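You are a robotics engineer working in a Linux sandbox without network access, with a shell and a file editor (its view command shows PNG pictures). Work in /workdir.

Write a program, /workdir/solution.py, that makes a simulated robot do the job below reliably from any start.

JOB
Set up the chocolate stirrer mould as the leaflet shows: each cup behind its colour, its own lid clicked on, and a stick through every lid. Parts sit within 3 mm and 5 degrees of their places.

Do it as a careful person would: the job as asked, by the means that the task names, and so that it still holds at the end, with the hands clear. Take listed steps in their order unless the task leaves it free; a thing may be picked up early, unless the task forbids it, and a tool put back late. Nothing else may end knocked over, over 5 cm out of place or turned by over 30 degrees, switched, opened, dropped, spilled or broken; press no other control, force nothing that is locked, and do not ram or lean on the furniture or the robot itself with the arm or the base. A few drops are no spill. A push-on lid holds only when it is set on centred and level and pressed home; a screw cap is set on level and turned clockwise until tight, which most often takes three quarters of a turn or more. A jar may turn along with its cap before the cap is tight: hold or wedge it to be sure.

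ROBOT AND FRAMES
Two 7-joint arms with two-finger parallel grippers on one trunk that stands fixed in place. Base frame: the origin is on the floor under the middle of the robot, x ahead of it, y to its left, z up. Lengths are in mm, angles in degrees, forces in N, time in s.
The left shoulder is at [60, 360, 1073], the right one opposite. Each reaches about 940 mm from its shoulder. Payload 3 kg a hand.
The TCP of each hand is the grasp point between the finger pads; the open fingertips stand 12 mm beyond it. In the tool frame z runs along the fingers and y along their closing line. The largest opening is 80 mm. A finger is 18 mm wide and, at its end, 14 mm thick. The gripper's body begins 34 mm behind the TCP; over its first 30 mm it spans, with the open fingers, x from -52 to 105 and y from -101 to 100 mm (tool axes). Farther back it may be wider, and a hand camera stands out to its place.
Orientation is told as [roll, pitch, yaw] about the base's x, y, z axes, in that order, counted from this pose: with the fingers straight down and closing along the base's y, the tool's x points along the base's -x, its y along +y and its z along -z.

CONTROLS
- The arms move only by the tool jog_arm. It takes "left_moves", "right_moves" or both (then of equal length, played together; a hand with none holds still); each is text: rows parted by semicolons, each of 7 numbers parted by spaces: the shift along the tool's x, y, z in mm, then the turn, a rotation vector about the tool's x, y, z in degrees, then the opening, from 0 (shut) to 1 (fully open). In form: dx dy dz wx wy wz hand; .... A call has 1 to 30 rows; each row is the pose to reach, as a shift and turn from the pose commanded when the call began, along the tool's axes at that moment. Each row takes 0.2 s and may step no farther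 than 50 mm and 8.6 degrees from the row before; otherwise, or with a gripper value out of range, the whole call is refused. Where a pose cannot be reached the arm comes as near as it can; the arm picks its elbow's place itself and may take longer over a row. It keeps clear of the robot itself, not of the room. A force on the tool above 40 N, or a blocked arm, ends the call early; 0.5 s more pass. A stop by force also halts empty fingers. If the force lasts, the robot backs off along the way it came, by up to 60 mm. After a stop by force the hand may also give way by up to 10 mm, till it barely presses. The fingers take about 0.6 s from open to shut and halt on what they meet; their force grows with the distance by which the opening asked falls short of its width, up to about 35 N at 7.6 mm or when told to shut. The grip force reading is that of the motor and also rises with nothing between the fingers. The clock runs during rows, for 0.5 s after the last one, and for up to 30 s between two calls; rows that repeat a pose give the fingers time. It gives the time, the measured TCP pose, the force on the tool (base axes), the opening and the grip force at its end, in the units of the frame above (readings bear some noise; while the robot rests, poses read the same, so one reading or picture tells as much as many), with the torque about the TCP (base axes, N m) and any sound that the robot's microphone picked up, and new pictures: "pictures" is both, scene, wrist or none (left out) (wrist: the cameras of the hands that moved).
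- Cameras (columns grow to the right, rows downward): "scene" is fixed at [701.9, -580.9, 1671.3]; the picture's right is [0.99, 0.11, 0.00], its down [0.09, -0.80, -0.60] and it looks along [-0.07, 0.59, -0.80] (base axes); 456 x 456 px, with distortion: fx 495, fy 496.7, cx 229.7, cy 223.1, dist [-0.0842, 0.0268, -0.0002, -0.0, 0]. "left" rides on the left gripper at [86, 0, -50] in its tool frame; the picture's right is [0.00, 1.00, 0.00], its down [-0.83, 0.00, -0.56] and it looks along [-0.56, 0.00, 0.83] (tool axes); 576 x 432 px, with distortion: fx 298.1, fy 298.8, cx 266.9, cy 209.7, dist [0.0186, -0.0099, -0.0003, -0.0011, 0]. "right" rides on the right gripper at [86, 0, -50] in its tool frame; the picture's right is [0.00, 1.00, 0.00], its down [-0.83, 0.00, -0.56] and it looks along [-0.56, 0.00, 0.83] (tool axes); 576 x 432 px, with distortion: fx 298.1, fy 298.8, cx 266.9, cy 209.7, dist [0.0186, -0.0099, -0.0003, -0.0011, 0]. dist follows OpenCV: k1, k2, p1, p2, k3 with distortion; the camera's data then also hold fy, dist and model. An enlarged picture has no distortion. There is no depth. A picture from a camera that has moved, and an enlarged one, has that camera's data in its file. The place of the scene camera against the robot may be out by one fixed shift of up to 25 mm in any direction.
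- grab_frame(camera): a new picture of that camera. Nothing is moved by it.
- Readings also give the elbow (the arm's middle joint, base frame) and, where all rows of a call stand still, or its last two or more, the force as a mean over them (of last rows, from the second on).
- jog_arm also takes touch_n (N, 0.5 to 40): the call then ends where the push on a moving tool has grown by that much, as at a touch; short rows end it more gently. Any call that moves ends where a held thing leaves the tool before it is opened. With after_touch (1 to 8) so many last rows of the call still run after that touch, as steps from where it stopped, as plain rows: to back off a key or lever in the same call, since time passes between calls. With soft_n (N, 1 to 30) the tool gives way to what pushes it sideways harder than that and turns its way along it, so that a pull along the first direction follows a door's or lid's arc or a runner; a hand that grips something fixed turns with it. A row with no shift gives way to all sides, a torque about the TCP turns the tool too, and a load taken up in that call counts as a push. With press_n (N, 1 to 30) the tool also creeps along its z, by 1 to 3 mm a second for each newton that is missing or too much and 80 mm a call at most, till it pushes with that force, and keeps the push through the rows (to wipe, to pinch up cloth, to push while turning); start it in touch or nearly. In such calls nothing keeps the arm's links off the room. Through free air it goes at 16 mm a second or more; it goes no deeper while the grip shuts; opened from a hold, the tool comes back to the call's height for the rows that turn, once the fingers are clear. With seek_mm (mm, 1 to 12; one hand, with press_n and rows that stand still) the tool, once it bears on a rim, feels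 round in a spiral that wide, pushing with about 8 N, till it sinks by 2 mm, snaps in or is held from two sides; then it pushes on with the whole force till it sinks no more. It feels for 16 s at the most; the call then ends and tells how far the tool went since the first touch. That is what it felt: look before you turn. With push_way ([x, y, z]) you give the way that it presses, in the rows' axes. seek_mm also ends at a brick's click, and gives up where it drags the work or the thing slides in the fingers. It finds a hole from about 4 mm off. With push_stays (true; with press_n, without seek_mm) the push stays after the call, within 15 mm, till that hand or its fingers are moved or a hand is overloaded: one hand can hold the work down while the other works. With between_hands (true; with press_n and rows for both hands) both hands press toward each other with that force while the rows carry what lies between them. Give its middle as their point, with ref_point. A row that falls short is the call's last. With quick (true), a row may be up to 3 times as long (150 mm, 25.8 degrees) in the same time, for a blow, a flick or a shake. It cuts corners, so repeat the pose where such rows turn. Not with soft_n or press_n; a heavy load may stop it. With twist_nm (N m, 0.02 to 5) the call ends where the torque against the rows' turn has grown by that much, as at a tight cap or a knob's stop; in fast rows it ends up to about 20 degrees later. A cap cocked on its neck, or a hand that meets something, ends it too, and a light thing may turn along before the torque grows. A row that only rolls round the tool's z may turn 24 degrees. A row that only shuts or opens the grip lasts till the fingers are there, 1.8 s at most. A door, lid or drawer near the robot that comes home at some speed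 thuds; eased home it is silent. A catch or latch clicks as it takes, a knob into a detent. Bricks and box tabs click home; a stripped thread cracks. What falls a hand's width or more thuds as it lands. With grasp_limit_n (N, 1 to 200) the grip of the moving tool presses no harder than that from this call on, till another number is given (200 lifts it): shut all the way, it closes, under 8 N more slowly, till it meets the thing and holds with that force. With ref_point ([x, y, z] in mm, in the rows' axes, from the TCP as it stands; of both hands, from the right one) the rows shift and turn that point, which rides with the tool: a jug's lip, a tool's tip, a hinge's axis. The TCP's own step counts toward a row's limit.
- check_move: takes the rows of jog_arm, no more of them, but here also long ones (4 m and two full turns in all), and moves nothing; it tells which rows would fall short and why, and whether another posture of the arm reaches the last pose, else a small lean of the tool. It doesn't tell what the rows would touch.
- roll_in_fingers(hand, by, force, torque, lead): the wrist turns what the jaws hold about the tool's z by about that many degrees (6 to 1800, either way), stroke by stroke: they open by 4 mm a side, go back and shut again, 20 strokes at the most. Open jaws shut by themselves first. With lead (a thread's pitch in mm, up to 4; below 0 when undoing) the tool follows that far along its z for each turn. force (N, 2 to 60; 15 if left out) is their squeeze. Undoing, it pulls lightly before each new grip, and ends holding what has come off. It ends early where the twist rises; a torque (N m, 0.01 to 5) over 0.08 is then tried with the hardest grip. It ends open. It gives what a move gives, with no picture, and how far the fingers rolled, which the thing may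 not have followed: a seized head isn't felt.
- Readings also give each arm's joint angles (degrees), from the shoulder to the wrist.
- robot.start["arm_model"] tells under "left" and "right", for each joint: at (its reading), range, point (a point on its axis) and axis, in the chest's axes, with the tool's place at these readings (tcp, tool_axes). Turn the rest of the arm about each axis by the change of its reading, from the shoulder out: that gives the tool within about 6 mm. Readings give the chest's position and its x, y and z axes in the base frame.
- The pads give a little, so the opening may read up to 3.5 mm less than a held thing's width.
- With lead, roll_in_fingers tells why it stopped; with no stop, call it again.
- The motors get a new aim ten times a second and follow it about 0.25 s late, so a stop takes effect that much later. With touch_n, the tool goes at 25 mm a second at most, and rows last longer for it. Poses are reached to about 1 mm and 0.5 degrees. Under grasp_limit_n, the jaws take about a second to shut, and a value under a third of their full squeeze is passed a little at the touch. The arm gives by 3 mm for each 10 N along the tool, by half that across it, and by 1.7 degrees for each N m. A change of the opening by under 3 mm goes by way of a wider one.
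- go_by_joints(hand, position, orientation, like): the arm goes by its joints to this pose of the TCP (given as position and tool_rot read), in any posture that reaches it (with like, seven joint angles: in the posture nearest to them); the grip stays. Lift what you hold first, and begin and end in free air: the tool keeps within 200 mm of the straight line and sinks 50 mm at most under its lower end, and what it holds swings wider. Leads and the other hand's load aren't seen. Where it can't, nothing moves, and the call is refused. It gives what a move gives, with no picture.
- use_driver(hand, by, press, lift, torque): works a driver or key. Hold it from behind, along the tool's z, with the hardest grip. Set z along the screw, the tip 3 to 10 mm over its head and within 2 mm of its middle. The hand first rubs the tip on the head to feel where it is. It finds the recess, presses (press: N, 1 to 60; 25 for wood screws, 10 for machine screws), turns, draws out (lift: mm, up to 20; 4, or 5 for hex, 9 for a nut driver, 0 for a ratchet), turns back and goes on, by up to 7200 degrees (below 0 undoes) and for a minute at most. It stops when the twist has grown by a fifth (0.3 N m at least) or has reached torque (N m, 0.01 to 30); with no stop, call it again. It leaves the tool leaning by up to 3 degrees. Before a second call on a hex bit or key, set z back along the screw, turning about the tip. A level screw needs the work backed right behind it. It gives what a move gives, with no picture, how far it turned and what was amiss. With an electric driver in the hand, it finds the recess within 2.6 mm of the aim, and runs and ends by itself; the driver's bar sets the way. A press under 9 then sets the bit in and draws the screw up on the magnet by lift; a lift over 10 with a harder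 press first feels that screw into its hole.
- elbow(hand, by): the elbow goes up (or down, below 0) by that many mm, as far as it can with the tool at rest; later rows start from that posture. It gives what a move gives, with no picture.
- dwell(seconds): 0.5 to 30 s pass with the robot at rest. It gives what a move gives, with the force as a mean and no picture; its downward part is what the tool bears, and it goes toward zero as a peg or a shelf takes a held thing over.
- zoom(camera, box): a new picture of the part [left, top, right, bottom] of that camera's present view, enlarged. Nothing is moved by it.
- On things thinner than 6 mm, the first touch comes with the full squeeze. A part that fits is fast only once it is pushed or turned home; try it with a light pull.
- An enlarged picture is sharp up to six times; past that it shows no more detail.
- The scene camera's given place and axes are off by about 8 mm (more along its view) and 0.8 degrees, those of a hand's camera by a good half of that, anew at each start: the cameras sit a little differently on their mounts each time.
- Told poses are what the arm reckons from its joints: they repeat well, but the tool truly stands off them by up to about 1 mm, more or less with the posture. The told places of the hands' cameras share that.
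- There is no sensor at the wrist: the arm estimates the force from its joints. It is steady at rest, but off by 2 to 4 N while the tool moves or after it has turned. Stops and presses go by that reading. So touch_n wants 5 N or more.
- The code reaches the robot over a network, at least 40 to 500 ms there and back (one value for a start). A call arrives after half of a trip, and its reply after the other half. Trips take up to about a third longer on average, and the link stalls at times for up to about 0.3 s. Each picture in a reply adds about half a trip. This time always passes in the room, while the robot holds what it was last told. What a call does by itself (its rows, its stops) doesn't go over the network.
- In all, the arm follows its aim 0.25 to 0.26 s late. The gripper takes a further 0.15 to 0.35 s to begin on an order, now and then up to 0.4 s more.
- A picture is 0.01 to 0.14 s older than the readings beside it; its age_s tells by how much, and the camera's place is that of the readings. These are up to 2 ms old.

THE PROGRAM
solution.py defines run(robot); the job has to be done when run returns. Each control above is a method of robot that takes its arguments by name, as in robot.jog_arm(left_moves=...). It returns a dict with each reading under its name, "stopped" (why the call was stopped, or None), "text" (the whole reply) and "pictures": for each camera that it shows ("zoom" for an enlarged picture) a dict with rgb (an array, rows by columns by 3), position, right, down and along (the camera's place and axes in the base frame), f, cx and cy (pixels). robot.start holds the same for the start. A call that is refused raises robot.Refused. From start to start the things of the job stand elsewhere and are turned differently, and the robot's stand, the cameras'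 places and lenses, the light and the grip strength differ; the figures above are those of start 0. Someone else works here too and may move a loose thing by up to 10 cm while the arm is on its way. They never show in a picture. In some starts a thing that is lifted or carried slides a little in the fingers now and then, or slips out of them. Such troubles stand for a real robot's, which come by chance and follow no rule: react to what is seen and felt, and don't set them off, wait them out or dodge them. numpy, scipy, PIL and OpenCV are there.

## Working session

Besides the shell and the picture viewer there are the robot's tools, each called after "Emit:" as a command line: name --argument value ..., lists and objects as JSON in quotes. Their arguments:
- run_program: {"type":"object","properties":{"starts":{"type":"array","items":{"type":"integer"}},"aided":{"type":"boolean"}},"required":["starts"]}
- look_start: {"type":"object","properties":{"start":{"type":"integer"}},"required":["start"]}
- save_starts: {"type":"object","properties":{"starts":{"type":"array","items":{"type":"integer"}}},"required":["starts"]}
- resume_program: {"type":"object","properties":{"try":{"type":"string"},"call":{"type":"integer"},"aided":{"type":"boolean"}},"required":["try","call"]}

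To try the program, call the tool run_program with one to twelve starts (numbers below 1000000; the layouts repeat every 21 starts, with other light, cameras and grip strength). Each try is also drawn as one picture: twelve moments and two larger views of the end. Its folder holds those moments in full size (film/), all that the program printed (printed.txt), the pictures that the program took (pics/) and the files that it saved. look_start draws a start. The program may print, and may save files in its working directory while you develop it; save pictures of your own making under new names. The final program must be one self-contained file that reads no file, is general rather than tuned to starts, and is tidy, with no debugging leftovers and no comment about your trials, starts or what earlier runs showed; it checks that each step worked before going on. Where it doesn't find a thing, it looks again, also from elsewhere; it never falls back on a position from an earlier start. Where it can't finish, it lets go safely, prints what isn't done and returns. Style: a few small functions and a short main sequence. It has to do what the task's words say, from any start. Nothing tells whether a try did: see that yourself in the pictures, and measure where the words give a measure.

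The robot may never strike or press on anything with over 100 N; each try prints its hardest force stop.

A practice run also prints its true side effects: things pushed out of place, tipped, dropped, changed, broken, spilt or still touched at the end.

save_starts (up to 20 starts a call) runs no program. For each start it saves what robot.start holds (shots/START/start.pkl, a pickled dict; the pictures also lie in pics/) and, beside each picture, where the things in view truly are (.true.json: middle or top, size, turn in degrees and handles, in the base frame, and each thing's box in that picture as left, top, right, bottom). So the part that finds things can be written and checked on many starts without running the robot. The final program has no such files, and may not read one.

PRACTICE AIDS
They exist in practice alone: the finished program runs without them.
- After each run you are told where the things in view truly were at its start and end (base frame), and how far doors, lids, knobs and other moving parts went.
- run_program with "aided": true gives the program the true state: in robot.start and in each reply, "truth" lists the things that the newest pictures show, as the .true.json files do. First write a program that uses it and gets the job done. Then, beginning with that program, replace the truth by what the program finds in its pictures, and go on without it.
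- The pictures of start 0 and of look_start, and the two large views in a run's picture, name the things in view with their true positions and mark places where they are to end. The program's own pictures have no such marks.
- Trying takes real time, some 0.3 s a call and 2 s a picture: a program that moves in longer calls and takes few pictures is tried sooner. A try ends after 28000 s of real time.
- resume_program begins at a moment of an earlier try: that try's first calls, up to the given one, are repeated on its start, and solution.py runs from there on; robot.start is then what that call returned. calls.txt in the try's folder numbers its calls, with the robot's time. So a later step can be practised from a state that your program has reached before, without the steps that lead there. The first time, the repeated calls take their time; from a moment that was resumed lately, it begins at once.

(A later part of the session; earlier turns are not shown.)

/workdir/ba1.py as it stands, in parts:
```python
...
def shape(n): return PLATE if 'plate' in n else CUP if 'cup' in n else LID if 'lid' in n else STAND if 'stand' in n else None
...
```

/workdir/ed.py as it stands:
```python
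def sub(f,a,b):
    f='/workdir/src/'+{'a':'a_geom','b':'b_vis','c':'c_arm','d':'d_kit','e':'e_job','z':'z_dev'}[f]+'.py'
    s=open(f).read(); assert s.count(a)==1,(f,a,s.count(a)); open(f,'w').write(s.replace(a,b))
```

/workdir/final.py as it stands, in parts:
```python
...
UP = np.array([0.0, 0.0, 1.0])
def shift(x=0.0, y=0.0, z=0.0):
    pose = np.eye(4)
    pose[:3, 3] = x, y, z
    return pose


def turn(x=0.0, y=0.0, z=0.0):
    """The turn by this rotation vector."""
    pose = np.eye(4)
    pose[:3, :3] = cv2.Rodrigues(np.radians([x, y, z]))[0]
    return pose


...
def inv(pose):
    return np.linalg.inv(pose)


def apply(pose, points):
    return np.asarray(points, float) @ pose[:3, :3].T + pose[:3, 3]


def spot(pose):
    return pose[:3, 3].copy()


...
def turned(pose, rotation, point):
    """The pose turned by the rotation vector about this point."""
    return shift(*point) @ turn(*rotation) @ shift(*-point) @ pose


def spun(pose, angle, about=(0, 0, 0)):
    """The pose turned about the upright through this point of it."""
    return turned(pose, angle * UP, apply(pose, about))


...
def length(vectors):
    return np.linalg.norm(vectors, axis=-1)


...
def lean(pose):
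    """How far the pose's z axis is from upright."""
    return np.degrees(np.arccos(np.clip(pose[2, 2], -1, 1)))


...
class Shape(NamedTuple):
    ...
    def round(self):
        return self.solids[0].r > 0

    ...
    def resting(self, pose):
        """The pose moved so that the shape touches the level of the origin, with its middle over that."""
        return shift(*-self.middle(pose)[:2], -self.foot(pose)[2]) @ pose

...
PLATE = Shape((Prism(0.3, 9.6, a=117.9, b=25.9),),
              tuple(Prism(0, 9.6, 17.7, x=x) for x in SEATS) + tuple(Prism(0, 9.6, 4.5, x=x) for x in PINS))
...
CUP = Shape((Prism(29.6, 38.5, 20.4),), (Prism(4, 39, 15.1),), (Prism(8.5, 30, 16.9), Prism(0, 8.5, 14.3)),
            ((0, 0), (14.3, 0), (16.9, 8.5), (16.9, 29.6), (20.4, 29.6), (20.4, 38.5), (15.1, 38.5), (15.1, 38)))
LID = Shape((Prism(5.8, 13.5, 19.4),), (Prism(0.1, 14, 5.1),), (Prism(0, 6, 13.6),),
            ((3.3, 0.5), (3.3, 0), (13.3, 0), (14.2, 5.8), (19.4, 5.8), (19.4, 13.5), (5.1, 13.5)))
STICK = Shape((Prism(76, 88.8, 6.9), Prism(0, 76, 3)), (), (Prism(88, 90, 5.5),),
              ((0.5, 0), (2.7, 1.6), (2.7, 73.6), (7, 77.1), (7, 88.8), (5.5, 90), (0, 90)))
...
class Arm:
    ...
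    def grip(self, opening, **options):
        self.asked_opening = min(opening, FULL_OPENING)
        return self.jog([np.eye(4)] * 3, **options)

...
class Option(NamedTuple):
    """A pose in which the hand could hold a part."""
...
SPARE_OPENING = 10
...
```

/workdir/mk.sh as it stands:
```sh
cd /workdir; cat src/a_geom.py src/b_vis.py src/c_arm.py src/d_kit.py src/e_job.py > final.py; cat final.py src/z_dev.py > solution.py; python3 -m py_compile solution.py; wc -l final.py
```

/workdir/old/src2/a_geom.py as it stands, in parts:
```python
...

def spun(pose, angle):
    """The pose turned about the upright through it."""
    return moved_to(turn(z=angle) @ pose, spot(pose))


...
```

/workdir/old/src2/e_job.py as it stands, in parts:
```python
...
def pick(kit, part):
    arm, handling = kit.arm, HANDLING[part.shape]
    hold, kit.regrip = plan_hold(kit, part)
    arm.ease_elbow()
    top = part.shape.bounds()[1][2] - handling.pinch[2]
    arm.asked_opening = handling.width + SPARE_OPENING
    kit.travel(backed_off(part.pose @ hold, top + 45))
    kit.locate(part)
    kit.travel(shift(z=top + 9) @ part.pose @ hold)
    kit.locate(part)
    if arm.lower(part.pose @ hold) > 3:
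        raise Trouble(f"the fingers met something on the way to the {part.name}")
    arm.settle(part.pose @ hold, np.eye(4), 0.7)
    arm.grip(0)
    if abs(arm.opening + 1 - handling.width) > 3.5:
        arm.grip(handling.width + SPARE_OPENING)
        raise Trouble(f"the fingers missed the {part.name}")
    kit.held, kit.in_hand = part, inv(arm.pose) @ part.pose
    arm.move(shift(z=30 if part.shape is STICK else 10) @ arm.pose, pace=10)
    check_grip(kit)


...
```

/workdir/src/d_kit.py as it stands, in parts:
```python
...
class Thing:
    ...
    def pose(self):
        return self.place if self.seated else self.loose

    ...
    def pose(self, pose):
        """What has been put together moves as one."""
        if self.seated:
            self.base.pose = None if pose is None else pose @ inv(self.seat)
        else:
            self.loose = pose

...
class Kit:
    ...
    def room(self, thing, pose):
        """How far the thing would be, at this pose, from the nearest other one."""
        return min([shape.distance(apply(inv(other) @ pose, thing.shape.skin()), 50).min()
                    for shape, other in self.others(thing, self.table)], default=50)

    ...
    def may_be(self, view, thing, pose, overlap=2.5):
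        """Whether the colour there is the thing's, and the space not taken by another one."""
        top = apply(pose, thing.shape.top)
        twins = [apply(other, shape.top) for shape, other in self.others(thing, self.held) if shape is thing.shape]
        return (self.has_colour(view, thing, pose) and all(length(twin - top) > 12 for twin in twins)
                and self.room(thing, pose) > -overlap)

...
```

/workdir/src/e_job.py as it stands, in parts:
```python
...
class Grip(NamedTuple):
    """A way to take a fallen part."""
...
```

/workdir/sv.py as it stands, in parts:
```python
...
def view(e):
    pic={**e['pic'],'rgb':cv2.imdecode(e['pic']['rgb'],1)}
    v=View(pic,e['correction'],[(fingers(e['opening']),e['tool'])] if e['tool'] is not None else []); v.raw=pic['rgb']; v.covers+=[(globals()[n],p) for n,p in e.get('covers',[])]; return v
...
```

```bash
cd /workdir && cat src/d*.py
```

```text
# ---------------------------------------------------------------- the kit and where it is

VIEWPOINTS = (HOME, hand_pose((520, 0, 1170), 45, 34), hand_pose((690, -230, 1150), 15, 34),
              hand_pose((520, -180, 1170), 25, 34))


@dataclass(eq=False)
class Thing:
    name: str
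    shape: Shape
    colour: str = None
    base: "Thing" = None        # what it is to sit on
    seat: np.ndarray = None     # its place on that
    seated: bool = False
    loose: np.ndarray = None    # its pose till it is seated; None while it is lost
    askew: bool = False         # whether it has fallen onto or against something

    @property
    def place(self):
        return None if self.seat is None or self.base.pose is None else self.base.pose @ self.seat

    @property
    def pose(self):
        return self.place if self.seated else self.loose

    @pose.setter
    def pose(self, pose):
        """What has been put together moves as one."""
        if self.seated:
            self.base.pose = None if pose is None else pose @ inv(self.seat)
        else:
            self.loose = pose

    def is_home(self, pose):
        """A stick is seen by its head, which moves twice as far as its middle when it leans."""
        return length(spot(pose) - spot(self.place)) < (5.5 if self.shape is STICK else 3) and lean(pose) < 5


class Kit:
    """What is known of the things on the table and of the one in the hand."""

    def __init__(self, arm):
        self.arm, self.held, self.in_hand = arm, None, None
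        self.regrip = False     # whether the held part has to be set down for a better hold
        self.table, self.leaflet = Thing("table", TABLE), Thing("leaflet", LEAFLET)
        self.stand, self.block = Thing("stand", STAND), Thing("stick block", BLOCK)
        self.plate = Thing("plate", PLATE, None, self.stand, shift(z=40))
        self.cups = [Thing(colour + " cup", CUP, colour, self.plate) for colour in TONES]
        self.lids = [Thing(cup.colour + " lid", LID, cup.colour, cup, shift(z=33.2)) for cup in self.cups]
        self.sticks = [Thing("stick for the " + lid.name, STICK, None, lid, shift(z=-29)) for lid in self.lids]
        self.whites, self.footholds = None, []

    @property
    def parts(self):
        return [self.plate] + self.cups + self.lids + self.sticks

    @property
    def known(self):
        things = [self.table, self.leaflet, self.stand, self.block] + self.parts
        return [thing for thing in things if thing.pose is not None]

    def others(self, *things):
        """The (shape, pose) of all else whose place is known, the table first."""
        return [(thing.shape, thing.pose) for thing in self.known if thing not in things]

    def room(self, thing, pose):
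        """How far the thing would be, at this pose, from the nearest other one."""
        return min([shape.distance(apply(inv(other) @ pose, thing.shape.skin()), 50).min()
                    for shape, other in self.others(thing, self.table)], default=50)

    def gaps(self, tool, opening, obstacles, load=np.zeros((0, 3))):
        """The room between each obstacle and the hand at this pose, with a load given as points on the tool."""
        bodies = ((apply(tool, np.vstack([fingers(opening).skin(), load])), 0), (apply(tool, PALM.skin()), 1),
                  (self.arm.wrist(tool)[None], 65))
        return np.array([min(shape.distance(apply(inv(pose), points), margin + 12).min() - margin
                             for points, margin in bodies) for shape, pose in obstacles])

    def travel(self, goal):
        """Go to the goal, or as near above it as there is room, over all that is in the way."""
        load = apply(self.in_hand, self.held.shape.skin()) if self.held else np.zeros((0, 3))
        opening, obstacles = round(max(self.arm.opening, self.arm.asked_opening)), self.others(self.held)

        def clear(pose, room):
            return pose[2, 3] > 1140 or (self.gaps(pose, opening, obstacles, load) > room).all()

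        self.arm.unfold_wrist()
        while not clear(goal, 3):
            goal = shift(z=5) @ goal
        way = [self.arm.pose, goal]
        while not all(clear(between(*way, share), 9) for share in np.linspace(0, 1, 30)):
            floor = min(pose[2, 3] for pose in way) + 10
            way = [shift(z=max(floor - pose[2, 3], 0)) @ pose for pose in way]
        self.arm.move(way[0], way[0], way[1], way[1], goal)

    def look(self, shape=None, pose=None, margin=7):
        """A view enlarged on the shape at this pose, or else the whole view."""
        view = self.arm.look(around(apply(pose, shape.skin()[::3]), margin) if shape else None)
        if self.held:
            self.held.pose = self.arm.pose @ self.in_hand
        return view

    def has_colour(self, view, thing, pose):
        if thing.colour is None:
            return True
        points = circle(9) + thing.shape.top / 2 if has_fallen(pose) else circle(17.5) + thing.shape.top
        colours = view.colours(apply(pose, points))
        gaps = colour_gaps(colours, self.whites) if len(colours) else {None: 0}
        return min(gaps, key=gaps.get) == thing.colour

    def match(self, thing, guess, level=True):
        """The thing's pose near the guess and level with it, or None if a close look does not show it there."""
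        view = self.look(thing.shape, guess)
        turns = (0,) if looks_round(thing.shape, guess) else np.arange(-2, 3) * (2.5 if thing.shape.round else 1)
        _, pose = search(view, thing.shape, guess, 9, turns)[0]
        known, thing.pose = thing.pose, guess
        view, thing.pose = view.past(self.others(thing, self.table)), known
        freedom = (3, 3, 0.5, 1, 1, 3 * (len(turns) > 1)) if thing.shape.round else (3, 3, 3, 0, 0, 2)
        pose, support = max((fit([view], thing.shape, start, freedom) for start in (guess, pose)), key=lambda f: f[1])
        needed = 0.5 if thing.shape is STICK and (known is not None or not has_fallen(guess)) else 0.66
        if support < needed:
            return None
        return levelled(view, thing.shape, pose, guess) if level else pose

    def match_askew(self, thing, guess):
        """The (pose, support) of the thing near the guess, whichever way it leans, from two looks side by side."""
        here, aside = self.arm.pose, unit(np.cross(UP, guess[:3, 2 if thing.shape is STICK else 0]))
        self.travel(shift(*45 * aside * np.sign(aside @ (self.arm.shoulder - spot(here)))) @ here)
        second = self.look(thing.shape, guess, 12)
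        self.travel(here)
        pose, support = fit_askew([self.look(thing.shape, guess, 12), second], thing.shape, guess)
        return (pose, support) if support > 0.68 else (None, 0)

    def locate(self, thing, level=True):
        """Take a close look at where the thing is now. If it is not taken as level, its height corrects all others."""
        pose = None if thing.askew else self.match(thing, thing.pose, level)
        if pose is None and thing in self.parts and not thing.seated:
            (pose, _), thing.askew = self.match_askew(thing, thing.pose), True
        if pose is None:
            raise Trouble(f"the {thing.name} is not where it was expected")
        rise = shift(z=0 if thing.askew else pose[2, 3] - thing.pose[2, 3])
        for other in self.known:
            other.loose = None if other.seated else rise @ other.loose
        thing.pose = pose

    def may_be(self, view, thing, pose, overlap=2.5):
        """Whether the colour there is the thing's, and the space not taken by another one."""
        top = apply(pose, thing.shape.top)
        twins = [apply(other, shape.top) for shape, other in self.others(thing, self.held) if shape is thing.shape]
        return (self.has_colour(view, thing, pose) and all(length(twin - top) > 12 for twin in twins)
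                and self.room(thing, pose) > -overlap)

    def scan(self, view, shape, height, angle):
        """The best (score, pose) matches of the shape at this lean, anywhere at this height over the table."""
        rest = shift(*view.eye[:2], self.table.pose[2, 3] + height) @ (shape.resting(turn(x=angle)) if angle else shift())
        turns = np.arange(0, 360 if angle else 180, max(shape.step, 2))
        return search(view, shape, rest, 380, (0,) if looks_round(shape, rest) else turns, 8)

    def guesses(self, view, thing):
        """Where the thing may be: in its place, in the stick block or anywhere on the table, upright or fallen."""
        if thing.place is not None and thing.base.seated | (thing is self.plate):
            yield from [thing.place] * self.has_colour(view, thing, thing.place)
        if thing.shape is STICK and self.block.pose is not None:
            yield from (hole for hole in self.block.pose @ BLOCK_HOLES if self.may_be(view, thing, hole, np.inf))
        for angle in RESTS.get(thing.shape, (0,)):
            for _, guess in self.scan(view, thing.shape, thing.seat[2, 3] if thing.seated else 0, angle):
                if self.may_be(view, thing, guess):
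                    yield guess if thing.shape.round or guess[:2, 1] @ guess[:2, 3] > 0 else spun(guess, 180)

    def find(self, view, thing):
        poses = (self.match(thing, guess) for guess in self.guesses(view, thing))
        return next((pose for pose in poses if pose is not None), None)

    def find_askew(self, view, thing):
        """Look for a part that lies on top of something or leans against it."""
        matches = [match for height, angle in itertools.product((0, 25, 50), ODD_LEANS.get(thing.shape, ()))
                   for match in self.scan(view, thing.shape, height, angle)]
        rays, results = [], []
        for _, guess in sorted(matches, key=lambda match: -match[0]):
            middle = thing.shape.middle(guess)
            ray = unit(view.eye - middle)
            guess = turned(guess, np.degrees(np.cross(UP, ray)) * thing.shape.round, middle)
            if len(rays) < 6 and all(length(ray - other) > 0.02 for other in rays) and self.may_be(view, thing, guess, 20):
                rays.append(ray)
                results.append(self.match_askew(thing, guess))
        results = [(pose, support) for pose, support in results if support and self.may_be(view, thing, pose, 7)]
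        return max(results, key=lambda result: result[1], default=(None, 0))[0]

    def find_table(self, view):
        """The table's height, roughly from the size of the lids and then from that of the plate, and its white."""
        under = shift(*view.eye[:2])
        rough = max(range(700, 1000, 6),
                    key=lambda z: sum(score for score, _ in search(view, LID, under @ shift(z=z), 330, count=3)))
        _, pose = search(view, PLATE, under @ shift(z=rough), 330, range(0, 180, 2))[0]
        guesses = [moved_to(pose, view.eye + (spot(pose) - view.eye) * share) for share in np.arange(0.92, 1.08, 0.005)]
        _, pose = max((search(view, PLATE, guess, 15, (-1, 0, 1))[0] for guess in guesses), key=lambda m: m[0])
        self.whites = view.colours(apply(pose, circle(140)))
        self.table.pose = self.match(self.plate, pose, level=False)

    def find_leaflet(self, view):
        guesses = [self.stand.pose @ shift(x, y) @ LEAFLET_SLOPE for x in (-70, 0, 70) for y in (60, 130)]
        guesses += [] if self.leaflet.pose is None else [self.leaflet.pose]
        _, pose = max((search(view, LEAFLET, guess, 40, range(-20, 21), cell=2)[0] for guess in guesses),
                      key=lambda m: m[0])
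        score, pose = search(view, LEAFLET, pose, 10, np.linspace(-1, 1, 9))[0]
        if score > 0.3:
            self.leaflet.pose = pose

    def survey(self):
        """Find all that is not in the hand, from one viewpoint after another."""
        wanted = [self.plate, self.block] + [part for part in self.parts[1:] if not part.seated]
        wanted = [thing for thing in wanted + [self.stand] * (not self.plate.seated) if thing is not self.held]
        if self.arm.pose[2, 3] < 1040:
            self.travel(backed_off(self.arm.pose, 1070 - self.arm.pose[2, 3]))
        for askew, viewpoint in itertools.product((False, True), VIEWPOINTS):
            self.travel(viewpoint)
            if not self.arm.calibrated:
                self.arm.calibrate()
            view = self.look()
            if self.table.pose is None and self.arm.calibrated:
                self.find_table(view)
            if self.table.pose is None:
                continue
            for thing in wanted:
                thing.pose = None if thing.pose is None or thing.askew else self.match(thing, thing.pose)
            for thing in wanted:
                if thing.pose is None:
                    thing.askew = askew and not thing.seated
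                    thing.pose = self.find_askew(view, thing) if thing.askew else self.find(view, thing)
            if self.stand.pose is not None:
                self.find_leaflet(view)
            wanted = [thing for thing in wanted if thing.pose is None]
            if not wanted and self.leaflet.pose is not None:
                self.footholds = self.footholds or [part.pose[:2, 3] for part in self.parts if part.shape is not STICK]
                return
        raise Trouble("could not find the " + ", ".join(thing.name for thing in wanted or [self.leaflet]))

    def free_spots(self, part):
        """The (cost, pose) of roomy spots for the part on the table, between places where things have stood."""
        poses = [moved_to(self.stand.pose, np.r_[(first + second) / 2, self.table.pose[2, 3]])
                 for first, second in itertools.combinations_with_replacement(self.footholds, 2)]
        costs = [length(pose[:2, 3] - self.footholds[0]) / 20 + (50 - self.room(part, pose)) ** 2 / 50 for pose in poses]
        return sorted(zip(costs, poses), key=lambda option: option[0])[:10]

    def read_labels(self):
        """Give each cup the seat behind the label of its colour, and order the parts from right to left."""
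        self.travel(self.stand.pose @ hand_pose((-22, -160, 130), 82, 45))
        self.locate(self.stand)
        view = self.look(STAND, self.stand.pose)
        whites = view.colours(apply(self.stand.pose, [(x, -42, 0) for x in range(-110, 111, 5)]))
        label = np.array([(x, -29, z) for x in range(-18, 19, 2) for z in range(10, 20, 2)])
        gaps = [colour_gaps(view.colours(apply(self.stand.pose @ shift(x), label)), whites) for x in SEATS]
        order = min(itertools.permutations(range(4)),
                    key=lambda order: sum(gap[self.cups[i].colour] for gap, i in zip(gaps, order)))
        self.cups, self.lids, self.sticks = ([parts[i] for i in order] for parts in (self.cups, self.lids, self.sticks))
        for cup, x in zip(self.cups, SEATS):
            cup.seat = shift(x, 0, -20)
```

```bash
cd /workdir && cat src/e*.py; cat src/z*.py; cat res.py
```

```text
# ---------------------------------------------------------------- handling the parts

class Handling(NamedTuple):
    pinch: tuple    # the point of the part where the fingertips' lowest edge goes
    width: float    # what the fingers close on
    depth: float    # how far it sinks into its place from the first contact
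    spins: tuple    # turns about its axis that make no difference
    rolls: tuple    # sideways leans of the hand with which it can be fetched out of a corner
    leans: tuple    # at which it may be set down on the table, the best first
    drop: float     # how far over the table it may be let go


class Grip(NamedTuple):
    """A way to take a fallen part."""
    height: float       # the point of its axis that the fingers close on
    width: float
    bite: float         # how far below that the fingertips go
    headings: tuple     # of the hand, from where the part's foot points
    tilts: tuple


class Option(NamedTuple):
    """A pose in which the hand could hold a part."""
    cost: float
    tool: np.ndarray = None
    width: float = 0.0
    regrip: bool = False
    swivel: float = 0.0     # how far the closing fingers will turn the part

    @property
    def opening(self):
        return round(self.width + SPARE_OPENING + 24 * np.tan(np.radians(abs(self.swivel))))


ANY_SPIN = tuple(range(0, 360, 3))
HANDLING = {PLATE: Handling((0, -6.3, 1.5), 18, 18, (0, 180), (0,), (0,), 8),
            CUP: Handling((0, -3, 32), 40.4, 30, ANY_SPIN, (0, 8, -8), (0, 12, 24, 81, 100, 115, 180), 1),
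            LID: Handling((0, -2, 7.7), 38.5, 6, ANY_SPIN, (0, 8, -8), (0, 35, 70, 180), 35),
            STICK: Handling((0, -4, 76), 14, 43, ANY_SPIN, (0,), (87, 70, 55), 20)}
GRIPS = {CUP: (Grip(16, 33.8, 7, (0, 180), (-20, -10, 0, 15, 30, 45)), Grip(34, 9, -17.5, (90, 270), (0, 45))),
         LID: (Grip(9.6, 38.6, 2.5, (0, 180), (-25,)), Grip(9.6, 38.6, 2.5, (0, 180), (0, 20, 40))),
         STICK: (Grip(83, 14, 5.5, (0, 180), (-24, -18, 0, 15, 30, 45)),
                 Grip(42, 6, 3.7, (-60, -30, 0, 30, 60, 120, 150, 180, 210, 240), (0, 20)))}
TILTS = sorted(range(8, 45, 3), key=lambda tilt: abs(tilt - 20))
FINGERTIP, PAD_MIDDLE = shift(8.5, 0, -12), shift(z=-3.2)
SPARE_OPENING = 10
GRIP_FORCE = 12
REGRIP_COST = 20
SLIDES = [shift(z=z) @ turn(y=angle) for z in (0, 4) for angle in (0, 3, -3, 7, -7, 12, -12)]


def grasp(part, tilt, roll):
    """The tool's pose in the frame of the part it holds."""
    return hand_pose(HANDLING[part.shape].pinch - abs(roll) / 10 * UP, 90, tilt, roll) @ FINGERTIP


def easiest(kit, options, obstacles):
    """The option that costs least once the arm's strain and the want of room are counted in."""
    best = Option(np.inf)
    options = [option._replace(cost=option.cost + kit.arm.strain(option.tool)) for option in options]
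    for option in sorted(options, key=lambda option: option.cost):
        if option.cost >= best.cost:
            break
        gaps = kit.gaps(option.tool, option.opening, obstacles)
        cost = option.cost + (np.maximum(8 - gaps[1:], 0) ** 2).sum()
        if gaps.min() > 0.5 and cost < best.cost and kit.arm.posture(option.tool) is not None:
            best = option._replace(cost=cost)
    return best


def spins(part, pose, hold, cost=0.0, regrip=False):
    """The options to have the part at this pose with this hold."""
    handling = HANDLING[part.shape]
    return [Option(cost, pose @ turn(z=spin) @ hold, handling.width, regrip) for spin in handling.spins]


def upright_holds(kit, part):
    """The options to take the part, with what each will cost where it goes."""
    there = {tilt: easiest(kit, spins(part, part.place, grasp(part, tilt, 0)), kit.others(part, part.base)).cost
             for tilt in TILTS}
    detour = min(there.values()) + REGRIP_COST
    for roll, tilt in itertools.product(HANDLING[part.shape].rolls, TILTS):
        regrip = roll != 0 or there[tilt] > detour
        cost = (detour if regrip else there[tilt]) + ((tilt - 20) / 8) ** 2
        yield from spins(part, part.pose, grasp(part, tilt, roll), cost, regrip)


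def fallen_holds(part):
    """The options to take a fallen part; the more the fingers point toward its foot, the better."""
    for rank, grip in enumerate(GRIPS.get(part.shape, ())):
        headings = range(0, 360, 10) if lean(part.pose) > 170 else grip.headings
        for heading, tilt in itertools.product(headings, grip.tilts):
            rise = 12.4 * np.cos(np.radians(45 - abs(tilt))) - grip.bite
            middle = apply(part.pose, grip.height * UP) + rise * UP
            tool = hand_pose(middle, bearing(-part.pose[:3, 2]) + heading, tilt) @ PAD_MIDDLE
            hold = inv(part.pose) @ tool
            usable = part.shape is STICK and rank == 0 and lean(hold) > 108 and hold[2, 0] > 0.15
            swivel = (heading + 90) % 180 - 90 if part.shape is STICK else 0
            cost = 50 * rank - 100 * usable + (abs(swivel) - lean(hold)) / 2
            if 0 in grip.headings or abs(lean(part.pose) - 85) < 10:
                yield Option(cost, tool, grip.width, not usable, swivel)


def feel_load(kit):
    """Note if the fingers have shut on nothing."""
    kit.arm.rest()
    if kit.held and kit.arm.opening < 3:
        kit.held.pose, kit.held = None, None


def check_grip(kit):
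    """See how the part sits between the fingers now."""
    part, arm = kit.held, kit.arm
    view = kit.look(part.shape, arm.pose @ kit.in_hand).past(kit.others(part, kit.table))
    pose, support = fit([view], part.shape, part.pose, (1, 1, 0.3, 0.3, 0.3, 1), windows=(1, 0.6, 0.4))
    needed = support + (0.02 if part.shape is STICK else 0.15)
    for slide in itertools.takewhile(lambda _: needed < 0.98, SLIDES):
        guess = arm.pose @ slide @ kit.in_hand
        trial = fit([view], part.shape, guess, (3, 1, 3, 3, 5, 3), arm.pose, (2.5, 1.5, 0.8, 0.4))
        if trial[1] > needed:
            (pose, support), needed = trial, trial[1] + 0.02
    if support < 0.6 or arm.opening < 3:
        kit.regrip = True
        raise Trouble(f"the {part.name} has slipped in the fingers")
    part.pose, kit.in_hand = pose, inv(arm.pose) @ pose


def pick(kit, part):
    arm, fallen, askew = kit.arm, has_fallen(part.pose), part.askew
    option = easiest(kit, fallen_holds(part) if fallen else upright_holds(kit, part), kit.others(part))
    if option.tool is None:
        raise Trouble(f"there is no room to take hold of the {part.name}")
    hold = inv(part.pose) @ option.tool
    top = apply(part.pose, part.shape.skin())[:, 2].max() - fingers(0).foot(option.tool)[2]
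    arm.ease_elbow()
    arm.asked_opening = option.opening
    kit.travel(backed_off(part.pose @ hold, top + 45))
    kit.locate(part)
    if part.askew and not askew:
        return pick(kit, part)
    kit.travel(shift(z=top + 9) @ part.pose @ hold)
    kit.locate(part, level=part is not kit.plate)
    if arm.lower(part.pose @ hold) > 3:
        raise Trouble(f"the fingers met something on the way to the {part.name}")
    arm.settle(part.pose @ hold, np.eye(4), 0.7)
    arm.grip(0, grasp_limit_n=GRIP_FORCE)
    if abs(arm.opening + 1 - option.width) > 3.5:
        arm.grip(option.opening)
        raise Trouble(f"the fingers missed the {part.name}")
    kit.held, kit.in_hand = part, inv(spun(arm.pose, -option.swivel)) @ part.pose
    kit.regrip, part.askew = option.regrip, False
    arm.move(shift(z=30 if part.shape is STICK else 10) @ arm.pose, pace=10)
    if not fallen:
        check_grip(kit)


def put(kit):
    """Carry the held part to its place, lower it in and let go."""
    part, arm = kit.held, kit.arm
    depth, press = HANDLING[part.shape].depth, 2 if part.shape is LID else 0
    option = easiest(kit, spins(part, part.place, inv(kit.in_hand)), kit.others(part, part.base))
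    if option.tool is None:
        kit.regrip = True
        raise Trouble(f"there is no room to put the {part.name} on the {part.base.name}")
    spin = inv(part.place) @ option.tool @ kit.in_hand

    def tool(height):
        return shift(z=height) @ part.place @ spin @ inv(kit.in_hand)

    kit.travel(backed_off(tool(depth), 50 if part.shape is PLATE else 20))
    kit.locate(part.base)
    check_grip(kit)
    kit.travel(tool(depth + 9))
    for _ in range(4):
        check_grip(kit)
        arm.settle(tool(depth + 2), kit.in_hand, 0.6)
        if arm.lower(tool(-press)) - press < 3.5:
            let_go(kit, part.place)
            return kit.locate(part)
        arm.move(tool(depth + 5), pace=10)
    raise Trouble(f"the {part.name} does not go onto the {part.base.name}")


def let_go(kit, pose):
    """Leave the held part, which is at this pose."""
    part, arm = kit.held, kit.arm
    arm.grip(max(arm.opening, HANDLING[part.shape].width - 1) + 8)
    kit.held, part.pose = None, pose
    arm.move(shift(z=25) @ arm.pose, pace=10)
    kit.travel(backed_off(arm.pose, 15))


def set_down(kit):
    """Leave the held part on a free spot, at the best lean that the hand has room for."""
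    part, arm, hold = kit.held, kit.arm, inv(kit.in_hand)
    spots, handling = kit.free_spots(part), HANDLING[part.shape]
    for angle in handling.leans:
        rest = part.shape.resting(turn(*angle * unit(np.cross(UP, hold[:3, 2]))))
        drop = max(1 - kit.gaps(rest @ hold, handling.width, [(TABLE, np.eye(4))])[0], 0)
        options = [Option(cost, place @ turn(z=spin) @ shift(z=drop) @ rest @ hold, handling.width)
                   for cost, place in spots for spin in handling.spins[::3] if drop < handling.drop]
        tool = easiest(kit, options, kit.others(part)).tool
        if tool is not None:
            kit.travel(shift(z=12) @ tool)
            arm.lower(shift(z=1) @ tool)
            let_go(kit, arm.pose @ kit.in_hand)
            part.pose = None
            return
    raise Trouble(f"there is no room to set the {part.name} down")


def press_home(kit, lid):
    """Press on the middle of the lid with the shut fingers, harder each time, till it has clicked."""
    arm = kit.arm
    options = [option for tilt in TILTS
               for option in spins(lid, lid.place, hand_pose(LID.top, 90, tilt) @ FINGERTIP, ((tilt - 20) / 8) ** 2)]
    tool = easiest(kit, options, kit.others(lid, lid.base)).tool
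    if tool is None:
        raise Trouble(f"there is no room to press the {lid.name}")
    arm.grip(0)
    kit.travel(shift(z=10) @ tool)
    for force in (12, 22, 32):
        arm.settle(shift(z=4) @ tool, np.eye(4), 0.7)
        arm.move(shift(z=-0.4 * force) @ tool, pace=1.5, touch_n=force)
        if has_clicked(arm.heard):
            break
    arm.move(shift(z=25) @ tool, pace=10)
    kit.travel(backed_off(arm.pose, 15))
    kit.locate(lid)
    if not has_clicked(arm.heard):
        raise Trouble(f"the {lid.name} has not clicked")


def install(kit, part):
    """Bring the part to its place from wherever it is."""
    for _ in range(5):
        if kit.held is None and not part.is_home(part.pose):
            pick(kit, part)
        if kit.held and kit.regrip:
            set_down(kit)
            kit.survey()
        elif kit.held:
            kit.arm.heard = ""
            put(kit)
    if kit.held is None and part.shape is LID and part.is_home(part.pose):
        press_home(kit, part)
    if kit.held or not part.is_home(part.pose):
        raise Trouble(f"the {part.name} does not sit in its place")
    part.seated, part.askew, kit.arm.heard = True, False, ""


def has_clicked(heard):
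    return heard.rfind("snap") > heard.rfind("pop")


# ---------------------------------------------------------------- the job

ATTEMPTS = 6


def persevere(kit, step, *arguments):
    """Take the step; where it fails, look over the whole table and take it again."""
    for attempt in range(ATTEMPTS):
        try:
            if attempt or not kit.footholds:
                feel_load(kit)
                kit.survey()
            return step(kit, *arguments)
        except (Trouble, kit.arm.robot.Refused) as trouble:
            print(f"Setback: {trouble}")
    raise Trouble("a step failed again and again")


def get_ready(left, right):
    """Park the left hand and turn the right one round."""
    left.move(moved_to(left.pose, spot(left.pose) * (1, 1, 0) + (-40, 20, 1230)), moved_to(left.pose, (400, 450, 1230)))
    right.move(hand_pose((560, -280, 1200), -120, 0))
    right.swing_to(HOME)


def inspect(kit):
    """The parts that a last look at the mould does not show in their places."""
    kit.travel(kit.stand.pose @ hand_pose((-25, -120, 230), 78, 34))
    kit.locate(kit.plate)
    poses = [(part, kit.match(part, part.place)) for part in kit.lids + kit.sticks]
    return [part for part, pose in poses if pose is None or not part.is_home(pose)]


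def withdraw(kit):
    """Lay down whatever is still held and take the hand away."""
    feel_load(kit)
    if kit.held:
        set_down(kit)
    kit.travel(HOME)


def run(robot):
    kit = Kit(Arm(robot, "right"))
    try:
        get_ready(Arm(robot, "left"), kit.arm)
        persevere(kit, Kit.read_labels)
        for part in kit.parts:
            persevere(kit, install, part)
        amiss = persevere(kit, inspect)
    except (Trouble, robot.Refused) as trouble:
        print(f"Giving up: {trouble}")
        amiss = [part for part in kit.parts if not part.seated] or [kit.plate]
    print("Not in place: " + ", ".join(part.name for part in amiss) if amiss else "The mould is set up.")
    try:
        withdraw(kit)
    except (Trouble, robot.Refused) as trouble:
        print(f"The hand could not be taken clear: {trouble}")


# ================= development wrapper (not in the final file)
import pickle, builtins, time, traceback
np.set_printoptions(precision=1, suppress=True, linewidth=250)
_log = open('log.txt', 'w'); _views = []; _truth = {}
def log(*a): builtins.print(*a, file=_log, flush=True)
class Spy:
    def __init__(s, robot): s.r = robot; s.start = robot.start; s.Refused = robot.Refused; s.n = 0; s.see(robot.start, False)
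    def see(s, o, say=True):
        seen = {}
        for t in o.get('truth', []):
            n = t['name'].replace(' mould', '').replace('wooden stirrer ', '')
            seen.setdefault(n, []).append((*t['centre'], t['yaw'] if ('plate' in n or 'stand' in n or 'block' in n or 'leaf' in n) else 0, t['tilt']))
        for n, v in seen.items():
            new = [x for x in v if x not in _truth.get(n, [])]
            if new and say: log('      TRUTH', n, new)
            _truth[n] = (_truth.get(n, []) + new) if n == 'stick' else v
    def __getattr__(s, name):
        def call(**kw):
            s.n += 1
            o = getattr(s.r, name)(**kw)
            if name not in ('zoom', 'dwell', 'check_move') and 'right_position' in o:
                extra = {k: str(v)[:90] for k, v in o.items() if not k.startswith(('left', 'right', 'chest', 'stopped ')) and k not in ('text', 'pictures', 'truth', 'time_s') and 'so far' not in k and v is not None}
                log('   #%d' % s.n, name[:3], 't', o['time_s'], o['right_position'], o['right_tool_rot'], 'F', o['right_ft_force'], 'op', o['right_opening'], 'q', np.round(o['right_joint angles']).astype(int).tolist(), {k: v for k, v in kw.items() if k.endswith(('_n', '_mm'))} or '', extra or '')
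            s.see(o)
            return o
        return call
_init = View.__init__
def _spy_init(self, picture, correction, covers=()):
    _init(self, picture, correction, covers)
    self.id = len(_views)
    _views.append(dict(pic={**picture, 'rgb': cv2.imencode('.png', picture['rgb'])[1]}, correction=correction, tool=covers[0][1] if covers else None, opening=2 * covers[0][0].plain[1].y - 14 if covers else None, fits=[]))
View.__init__ = _spy_init
_fit = fit
def _name(shape):
    return next((k for k, v in globals().items() if v is shape), 'PADS')
def fit(views, shape, pose, freedom, *a, **k):
    p, su = _fit(views, shape, pose, freedom, *a, **k)
    for v in views: _views[v.id]['fits'].append((_name(shape), pose, p, su)); _views[v.id]['covers'] = [(_name(s), q) for s, q in v.covers[1:]]
    return p, su
def _trace(owner, name):
    f = owner[name] if isinstance(owner, dict) else getattr(owner, name)
    def g(*a, **k):
        log('>', name, *[x.name for x in a if isinstance(x, Thing)], 'cpu %.0f' % time.process_time())
        r = f(*a, **k)
        if name == 'survey': log('table %.1f' % a[0].table.pose[2, 3]); log('  ', [(t.name, None if t.pose is None else np.round(spot(t.pose)).astype(int).tolist()) for t in [a[0].stand, a[0].leaflet] + a[0].parts if not t.seated])
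        return r
    owner.__setitem__(name, g) if isinstance(owner, dict) else setattr(owner, name, g)
for _n in ('pick', 'put', 'let_go', 'set_down', 'press_home', 'inspect', 'withdraw'):
    if _n in globals(): _trace(globals(), _n)
_trace(Kit, 'survey')
def _seen(owner, name):
    f = owner[name] if isinstance(owner, dict) else getattr(owner, name)
    def g(*a, **k):
        try: return f(*a, **k)
        finally:
            F = _views[-1]['fits']
            if F:
                n, _, p, su = max(F, key=lambda x: x[3]); _views[-1]['fits'] = [(n, F[0][1], p, su)]
                log('   ', name, 'v%d' % (len(_views) - 1), n, spot(p), 'd', spot(p) - spot(F[0][1]), 'lean %.1f su %.2f/%.2f n%d' % (lean(p), su, F[0][3], len(F)))
    owner.__setitem__(name, g) if isinstance(owner, dict) else setattr(owner, name, g)
_seen(Kit, 'match'); _seen(Kit, 'match_askew'); _seen(globals(), 'check_grip')
def print(*a):
    log('TROUBLE' if not str(a[0]).startswith('The mould') else 'DONE', *a); builtins.print(str(a[0])[:90])
_home = Thing.is_home
def _is_home(s, pose):
    e = inv(s.place) @ pose
    if length(spot(e)) < 15: log('HOME', s.name, spot(e), 'lean %.1f' % lean(e))
    return _home(s, pose)
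Thing.is_home = _is_home
_gaps = colour_gaps
def colour_gaps(c, w):
    g = _gaps(c, w); s = sorted(g, key=g.get); return g
_easiest = easiest
def easiest(kit, options, obstacles):
    import sys
    o = _easiest(kit, options, obstacles); t = o.tool; who = sys._getframe(1).f_code.co_name
    if who in ('pick', 'set_down'):
        log('PLAN', who, *(['none'] if t is None else ['cost %.0f heading %.0f tilt %.0f roll %.0f' % (o.cost, heading_of(t), np.degrees(np.arcsin(t[2, 0])), np.degrees(np.arcsin(t[2, 1]))), 'w', o.width, 'sw', int(o.swivel), 'regrip', int(o.regrip), 'gaps', np.sort(kit.gaps(t, o.opening, obstacles))[:3]]))
    return o
_run = run
def run(robot):
    try: _run(Spy(robot))
    except Exception: log(traceback.format_exc()); builtins.print(traceback.format_exc()[-150:])
    finally: pickle.dump(_views, open('views.pkl', 'wb')); log('cpu', time.process_time())
import sys,pickle,base64,os,json,glob,numpy as np
n=int(sys.argv[1]); d=f'runs/026_start{n}'; D=pickle.load(open(d+'/mos.pkl','rb'))
T={t['name']:t for f in glob.glob(f'shots/{n}/pics/*.true.json') for t in json.load(open(f))['things']}
F=[np.array(T[k]['centre'][:2]) for k in sorted(T,key=lambda k:'plate' not in k) if 'plate' in k or k.endswith(('cup','lid'))]
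S=dict(state=D['state'],whites=D['whites'],correction=D['correction'],arm_model=D['start']['arm_model'],footholds=F,skip=sys.argv[2:])
os.system('sh mk.sh; cat src/x_res.py >> solution.py'); open('solution.py','a').write('STATE = %r\n'%base64.b64encode(pickle.dumps(S)))
print([l for l in open(d+'/calls.txt') if 'dwell' in l][-1])
```

```bash
cd /workdir && mkdir -p old/src4 && cp src/* old/src4/ && python3 - <<'E'
from ed import sub
sub('e', "Grip(42, 6, 3.7, (-60, -30, 0, 30, 60, 120, 150, 180, 210, 240), (0, 20))", "Grip(42, 6, 3.7, (-60, -30, 0, 30, 60, 120, 150, 180, 210, 240), (0,))")
E
python3 res.py 1; cat src/x_res.py; cat src/y_drop.py; cat sm.py; cat qs.py
```

```text
1246 final.py
283 332.6 s dwell


# ---- resume from a data-gathering run (development only)
import base64
def _run(robot):
    D = pickle.loads(base64.b64decode(STATE))
    robot.start = {**robot.start, 'arm_model': D['arm_model'], 'pictures': {'right': robot.grab_frame(camera='right')['pictures']['right']}, **{k: v for k, v in robot.dwell(seconds=0.5).items() if k != 'pictures'}}
    kit = Kit(Arm(robot, "right")); arm = kit.arm
    arm.correction, arm.calibrated, kit.whites = D['correction'], True, D['whites']
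    N = {t.name: t for t in [kit.table, kit.leaflet, kit.stand, kit.block] + kit.parts}
    for name, seated, loose, seat in D['state']: t = N[name]; t.seated, t.loose, t.seat = seated, loose, seat
    P = [N[s[0]] for s in D['state'][4:]]; kit.cups, kit.lids, kit.sticks = P[1:5], P[5:9], P[9:]
    kit.footholds = D['footholds']
    for group in (kit.lids, kit.sticks): group[:] = [p for p in group if p.name not in D['skip']]
    try: kit.survey()
    except Trouble as t:
        log('TROUBLE', t)
        for group in (kit.cups, kit.lids, kit.sticks): group[:] = [p for p in group if p.pose is not None]
    for part in kit.parts:
        if part.seated or (part is not kit.plate and not part.base.seated): continue
        try: persevere(kit, install, part)
        except Trouble as t:
            log('TROUBLE', 'GAVE UP', part.name); withdraw(kit)
            for group in (kit.cups, kit.lids, kit.sticks): group[:] = [p for p in group if p.pose is not None]
    withdraw(kit)
ATTEMPTS = 3

# ---- injected drops (development only): DROPS = shapes, how many drops per part
_rng = np.random.default_rng()
_armed = [False]; _dropped = set()
def _jog(self, changes, **options):
    rows = [np.r_[spot(change), rotvec(change), self.asked_opening / FULL_OPENING] for change in changes]
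    drop = _armed[0] and len(rows) > 4
    if drop:
        k = _rng.integers(2, len(rows) - 1); rows = (rows + [rows[-1].copy() for _ in range(4)])[:k + 5]
        for r in rows[k:]: r[6] = (self.opening + 12) / 80
    text = "; ".join(" ".join(f"{value:.3f}" for value in row) for row in rows)
    r = self.note(self.robot.jog_arm(**{self.side + "_moves": text}, **options))
    if drop:
        _armed[0] = False; self.grip(0); log('INJECTED'); raise Trouble('injected drop')
    return r
Arm.jog = _jog
_put0 = put
def put(kit):
    if kit.held not in _dropped and kit.held.shape in DROPS: _dropped.add(kit.held); _armed[0] = True
    return _put0(kit)
def print(*a): log('TROUBLE' if not str(a[0]).startswith('The mould') else 'DONE', *a)
import sys,glob,re
for d in sorted(sum((glob.glob('runs/'+a) for a in sys.argv[1:]),[])):
    L=open(d+'/log.txt').read().split('\n'); print('==',d,len(L),end=' ')
    print('snaps',sum("'snap'" in l for l in L),'stops',sum("'stopped'" in l for l in L),'done',sum(l.startswith('DONE') for l in L),*[l[:12] for l in L if l.startswith(('table','cpu'))])
    su={}
    for l in L:
        m=re.match(r'\s+(match|check_grip) v\d+ (\w+) .* su ([\d.]+)',l)
        if m: su.setdefault(m[1][0]+m[2],[]).append(float(m[3]))
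    print('   min su',*['%s %.2f'%(k,min(v)) for k,v in su.items()])
    cur=''
    for i,l in enumerate(L):
        if l.startswith('>'): cur=l[2:].split(' cpu')[0]
        if l.startswith(('TROUBLE','LOST','NOTE','> set_down','> press')) or re.match(r'\w*(Error|Trouble|Refused)',l): print('  ',i,cur,':',l[:150])
        elif 'heard' in l and "'snap'" not in l: print('  ',i,cur,':',l[l.index('heard'):][:100])
import glob,re,sys,numpy as np
for f in sorted(sum((glob.glob(f'runs/{a}/log.txt') for a in sys.argv[1:]),[])):
    Q=[];W=[];cur=''
    for l in open(f):
        if l.startswith('>'): cur=l[2:].split(' cpu')[0]
        m=re.search(r' q (\[.*?\])',l)
        if m and cur: Q.append(eval(m[1])); W.append(cur)
    Q=np.array(Q); i=Q[:,5].argmin(); print(f[5:16],'q6min',Q[i,5],W[i][:18],'| q2min',Q[:,1].min(),'q5',Q[:,4].min(),'q7',Q[:,6].min(),'q4',Q[:,3].max())
```

Emit:
resume_program --try "026_start1" --call 283 --aided true

```text
start 1: the program ran to its end; ended at 1506 s after 768 calls; force stops 0; side effects: none; picture: runs/035_start1/film.png
truly, at the start (base frame, mm): mould stand middle [725.0, -6.0, 878.0], turned -45.0 degrees; four-hole plate middle [653.0, -54.0, 855.0], turned -45.0 degrees; brown mould cup middle [557.0, -94.0, 869.0], turned 75.0 degrees; wooden stirrer stick middle [581.0, 156.0, 901.0], turned -40.0 degrees; cream mould cup middle [488.0, 84.0, 869.0], turned -32.0 degrees; wooden stirrer stick middle [618.0, 125.0, 901.0], turned -40.0 degrees; orange mould cup middle [616.0, -148.0, 869.0], turned -165.0 degrees; wooden stirrer stick middle [552.0, 123.0, 901.0], turned -40.0 degrees; green mould cup middle [471.0, 8.0, 869.0], turned -41.0 degrees; wooden stirrer stick middle [589.0, 92.0, 901.0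], turned -40.0 degrees; brown mould lid middle [790.0, -178.0, 857.0], turned -22.0 degrees; cream mould lid middle [867.0, -156.0, 857.0], turned -51.0 degrees; orange mould lid middle [681.0, -184.0, 857.0], turned -11.0 degrees; green mould lid middle [760.0, -250.0, 857.0], turned 97.0 degrees; stick block middle [585.0, 124.0, 864.0], turned -40.0 degrees; leaflet middle [812.0, 140.0, 983.0], turned -44.0 degrees
truly, at the end (base frame, mm): mould stand middle [725.0, -6.0, 878.0], turned -45.0 degrees; four-hole plate middle [725.0, -5.0, 895.0], turned -45.0 degrees; brown mould cup middle [675.0, 47.0, 889.0], turned 25.0 degrees; wooden stirrer stick middle [794.0, -1.0, 855.0], turned -11.0 degrees; cream mould cup middle [709.0, 13.0, 889.0], turned -90.0 degrees; wooden stirrer stick middle [606.0, 161.0, 855.0], turned 50.0 degrees; orange mould cup middle [741.0, -21.0, 889.0], turned 179.0 degrees; wooden stirrer stick middle [761.0, -108.0, 855.0], turned 76.0 degrees; green mould cup middle [775.0, -56.0, 889.0], turned -138.0 degrees; wooden stirrer stick middle [675.0, 47.0, 919.0], turned -48.0 degrees; brown mould lid middle [675.0, 47.0, 910.0], turned -57.0 degrees; cream mould lid middle [709.0, 13.0, 910.0], turned -66.0 degrees; orange mould lid middle [741.0, -21.0, 910.0], turned -43.0 degrees; green mould lid middle [775.0, -56.0, 910.0], turned 92.0 degrees; leaflet middle [812.0, 140.0, 983.0], turned -44.0 degrees; stick block middle [585.0, 124.0, 864.0], turned -40.0 degrees
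Setback: there is no room to take hold of the stick for the green lid
Setback: there is no room to take hold of the stick for the green lid
Setback: there is no room to take hold of the stick for the green lid
Setback: there is no room to take hold of the stick for the orange lid
Setback: there is no room to take hold of the stick for the orange lid
Setback: there is no room to take hold of the stick for the orange lid
Setback: the stick for the cream lid is not where it was expected
Setback: the stick for the cream lid is not where it was expected
Setback: the stick for the cream lid is not where it was expected
```

```bash
cd /workdir && python3 - <<'E'
from ed import sub
sub('e', """(Grip(83, 14, 5.5, (0, 180), (-24, -18, 0, 15, 30, 45)),
                 Grip(42, 6, 3.7, (-60, -30, 0, 30, 60, 120, 150, 180, 210, 240), (0,)))}""", """(Grip(83, 14, 5.5, (0, 180), (-24, -18, 0, 15, 30, 45)), Grip(42, 6, 3.7, (0, 180), (0, 20)))}""")
sub('e', """    swivel: float = 0.0     # how far the closing fingers will turn the part
""", "")
sub('e', "round(self.width + SPARE_OPENING + 24 * np.tan(np.radians(abs(self.swivel))))", "round(self.width + SPARE_OPENING)")
sub('e', """            swivel = (heading + 90) % 180 - 90 if part.shape is STICK else 0
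            cost = 50 * rank - 100 * usable + (abs(swivel) - lean(hold)) / 2
            if 0 in grip.headings or abs(lean(part.pose) - 85) < 10:
                yield Option(cost, tool, grip.width, not usable, swivel)""", """            if 0 in grip.headings or abs(lean(part.pose) - 85) < 10:
                yield Option(50 * rank - 100 * usable - lean(hold) / 2, tool, grip.width, not usable)""")
sub('e', "inv(spun(arm.pose, -option.swivel)) @ part.pose", "inv(arm.pose) @ part.pose")
sub('a', '''def spun(pose, angle, about=(0, 0, 0)):
    """The pose turned about the upright through this point of it."""
    return turned(pose, angle * UP, apply(pose, about))''', '''def spun(pose, angle):
    """The pose turned on the spot about the upright."""
    return turned(pose, angle * UP, spot(pose))''')
E
sh mk.sh; awk 'length>120{print FILENAME": "FNR": "$0}' src/[a-e]*.py; python3 -m pyflakes final.py 2>&1 | head
```

```text
1242 final.py
src/a_geom.py: 256: ODD_LEANS = {PLATE: (0, 25, 45), CUP: (0, 25, 50, 75, 100, 130), LID: (0, 30, 55, 125, 150, 180), STICK: (25, 40, 60, 87)}
src/d_kit.py: 156:         rest = shift(*view.eye[:2], self.table.pose[2, 3] + height) @ (shape.resting(turn(x=angle)) if angle else shift())
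src/d_kit.py: 184:             if len(rays) < 6 and all(length(ray - other) > 0.02 for other in rays) and self.may_be(view, thing, guess, 20):
src/d_kit.py: 243:         costs = [length(pose[:2, 3] - self.footholds[0]) / 20 + (50 - self.room(part, pose)) ** 2 / 50 for pose in poses]
python3.13: No module named pyflakes
```

```bash
cd /workdir && python3 - <<'E'
from ed import sub
sub('a', "ODD_LEANS = {PLATE: (0, 25, 45), CUP: (0, 25, 50, 75, 100, 130), LID: (0, 30, 55, 125, 150, 180), STICK: (25, 40, 60, 87)}",
"ODD_LEANS = {PLATE: (0, 25, 45), CUP: (0, 25, 50, 75, 100, 130),\n             LID: (0, 30, 55, 125, 150, 180), STICK: (25, 40, 60, 87)}")
sub('d', "        rest = shift(*view.eye[:2], self.table.pose[2, 3] + height) @ (shape.resting(turn(x=angle)) if angle else shift())\n",
"        below = shift(*view.eye[:2], self.table.pose[2, 3] + height)\n        rest = below @ shape.resting(turn(x=angle)) if angle else below\n")
sub('d', "            if len(rays) < 6 and all(length(ray - other) > 0.02 for other in rays) and self.may_be(view, thing, guess, 20):",
"            untried = all(length(ray - other) > 0.02 for other in rays)\n            if len(rays) < 6 and untried and self.may_be(view, thing, guess, 20):")
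sub('d', "        costs = [length(pose[:2, 3] - self.footholds[0]) / 20 + (50 - self.room(part, pose)) ** 2 / 50 for pose in poses]",
"        costs = [length(pose[:2, 3] - self.footholds[0]) / 20 + (50 - self.room(part, pose)) ** 2 / 50\n                 for pose in poses]")
sub('z', "'sw', int(o.swivel), ", "")
E
sh mk.sh; awk 'length>120{print FILENAME": "FNR": "$0}' src/[a-e]*.py
```

```text
1246 final.py
```

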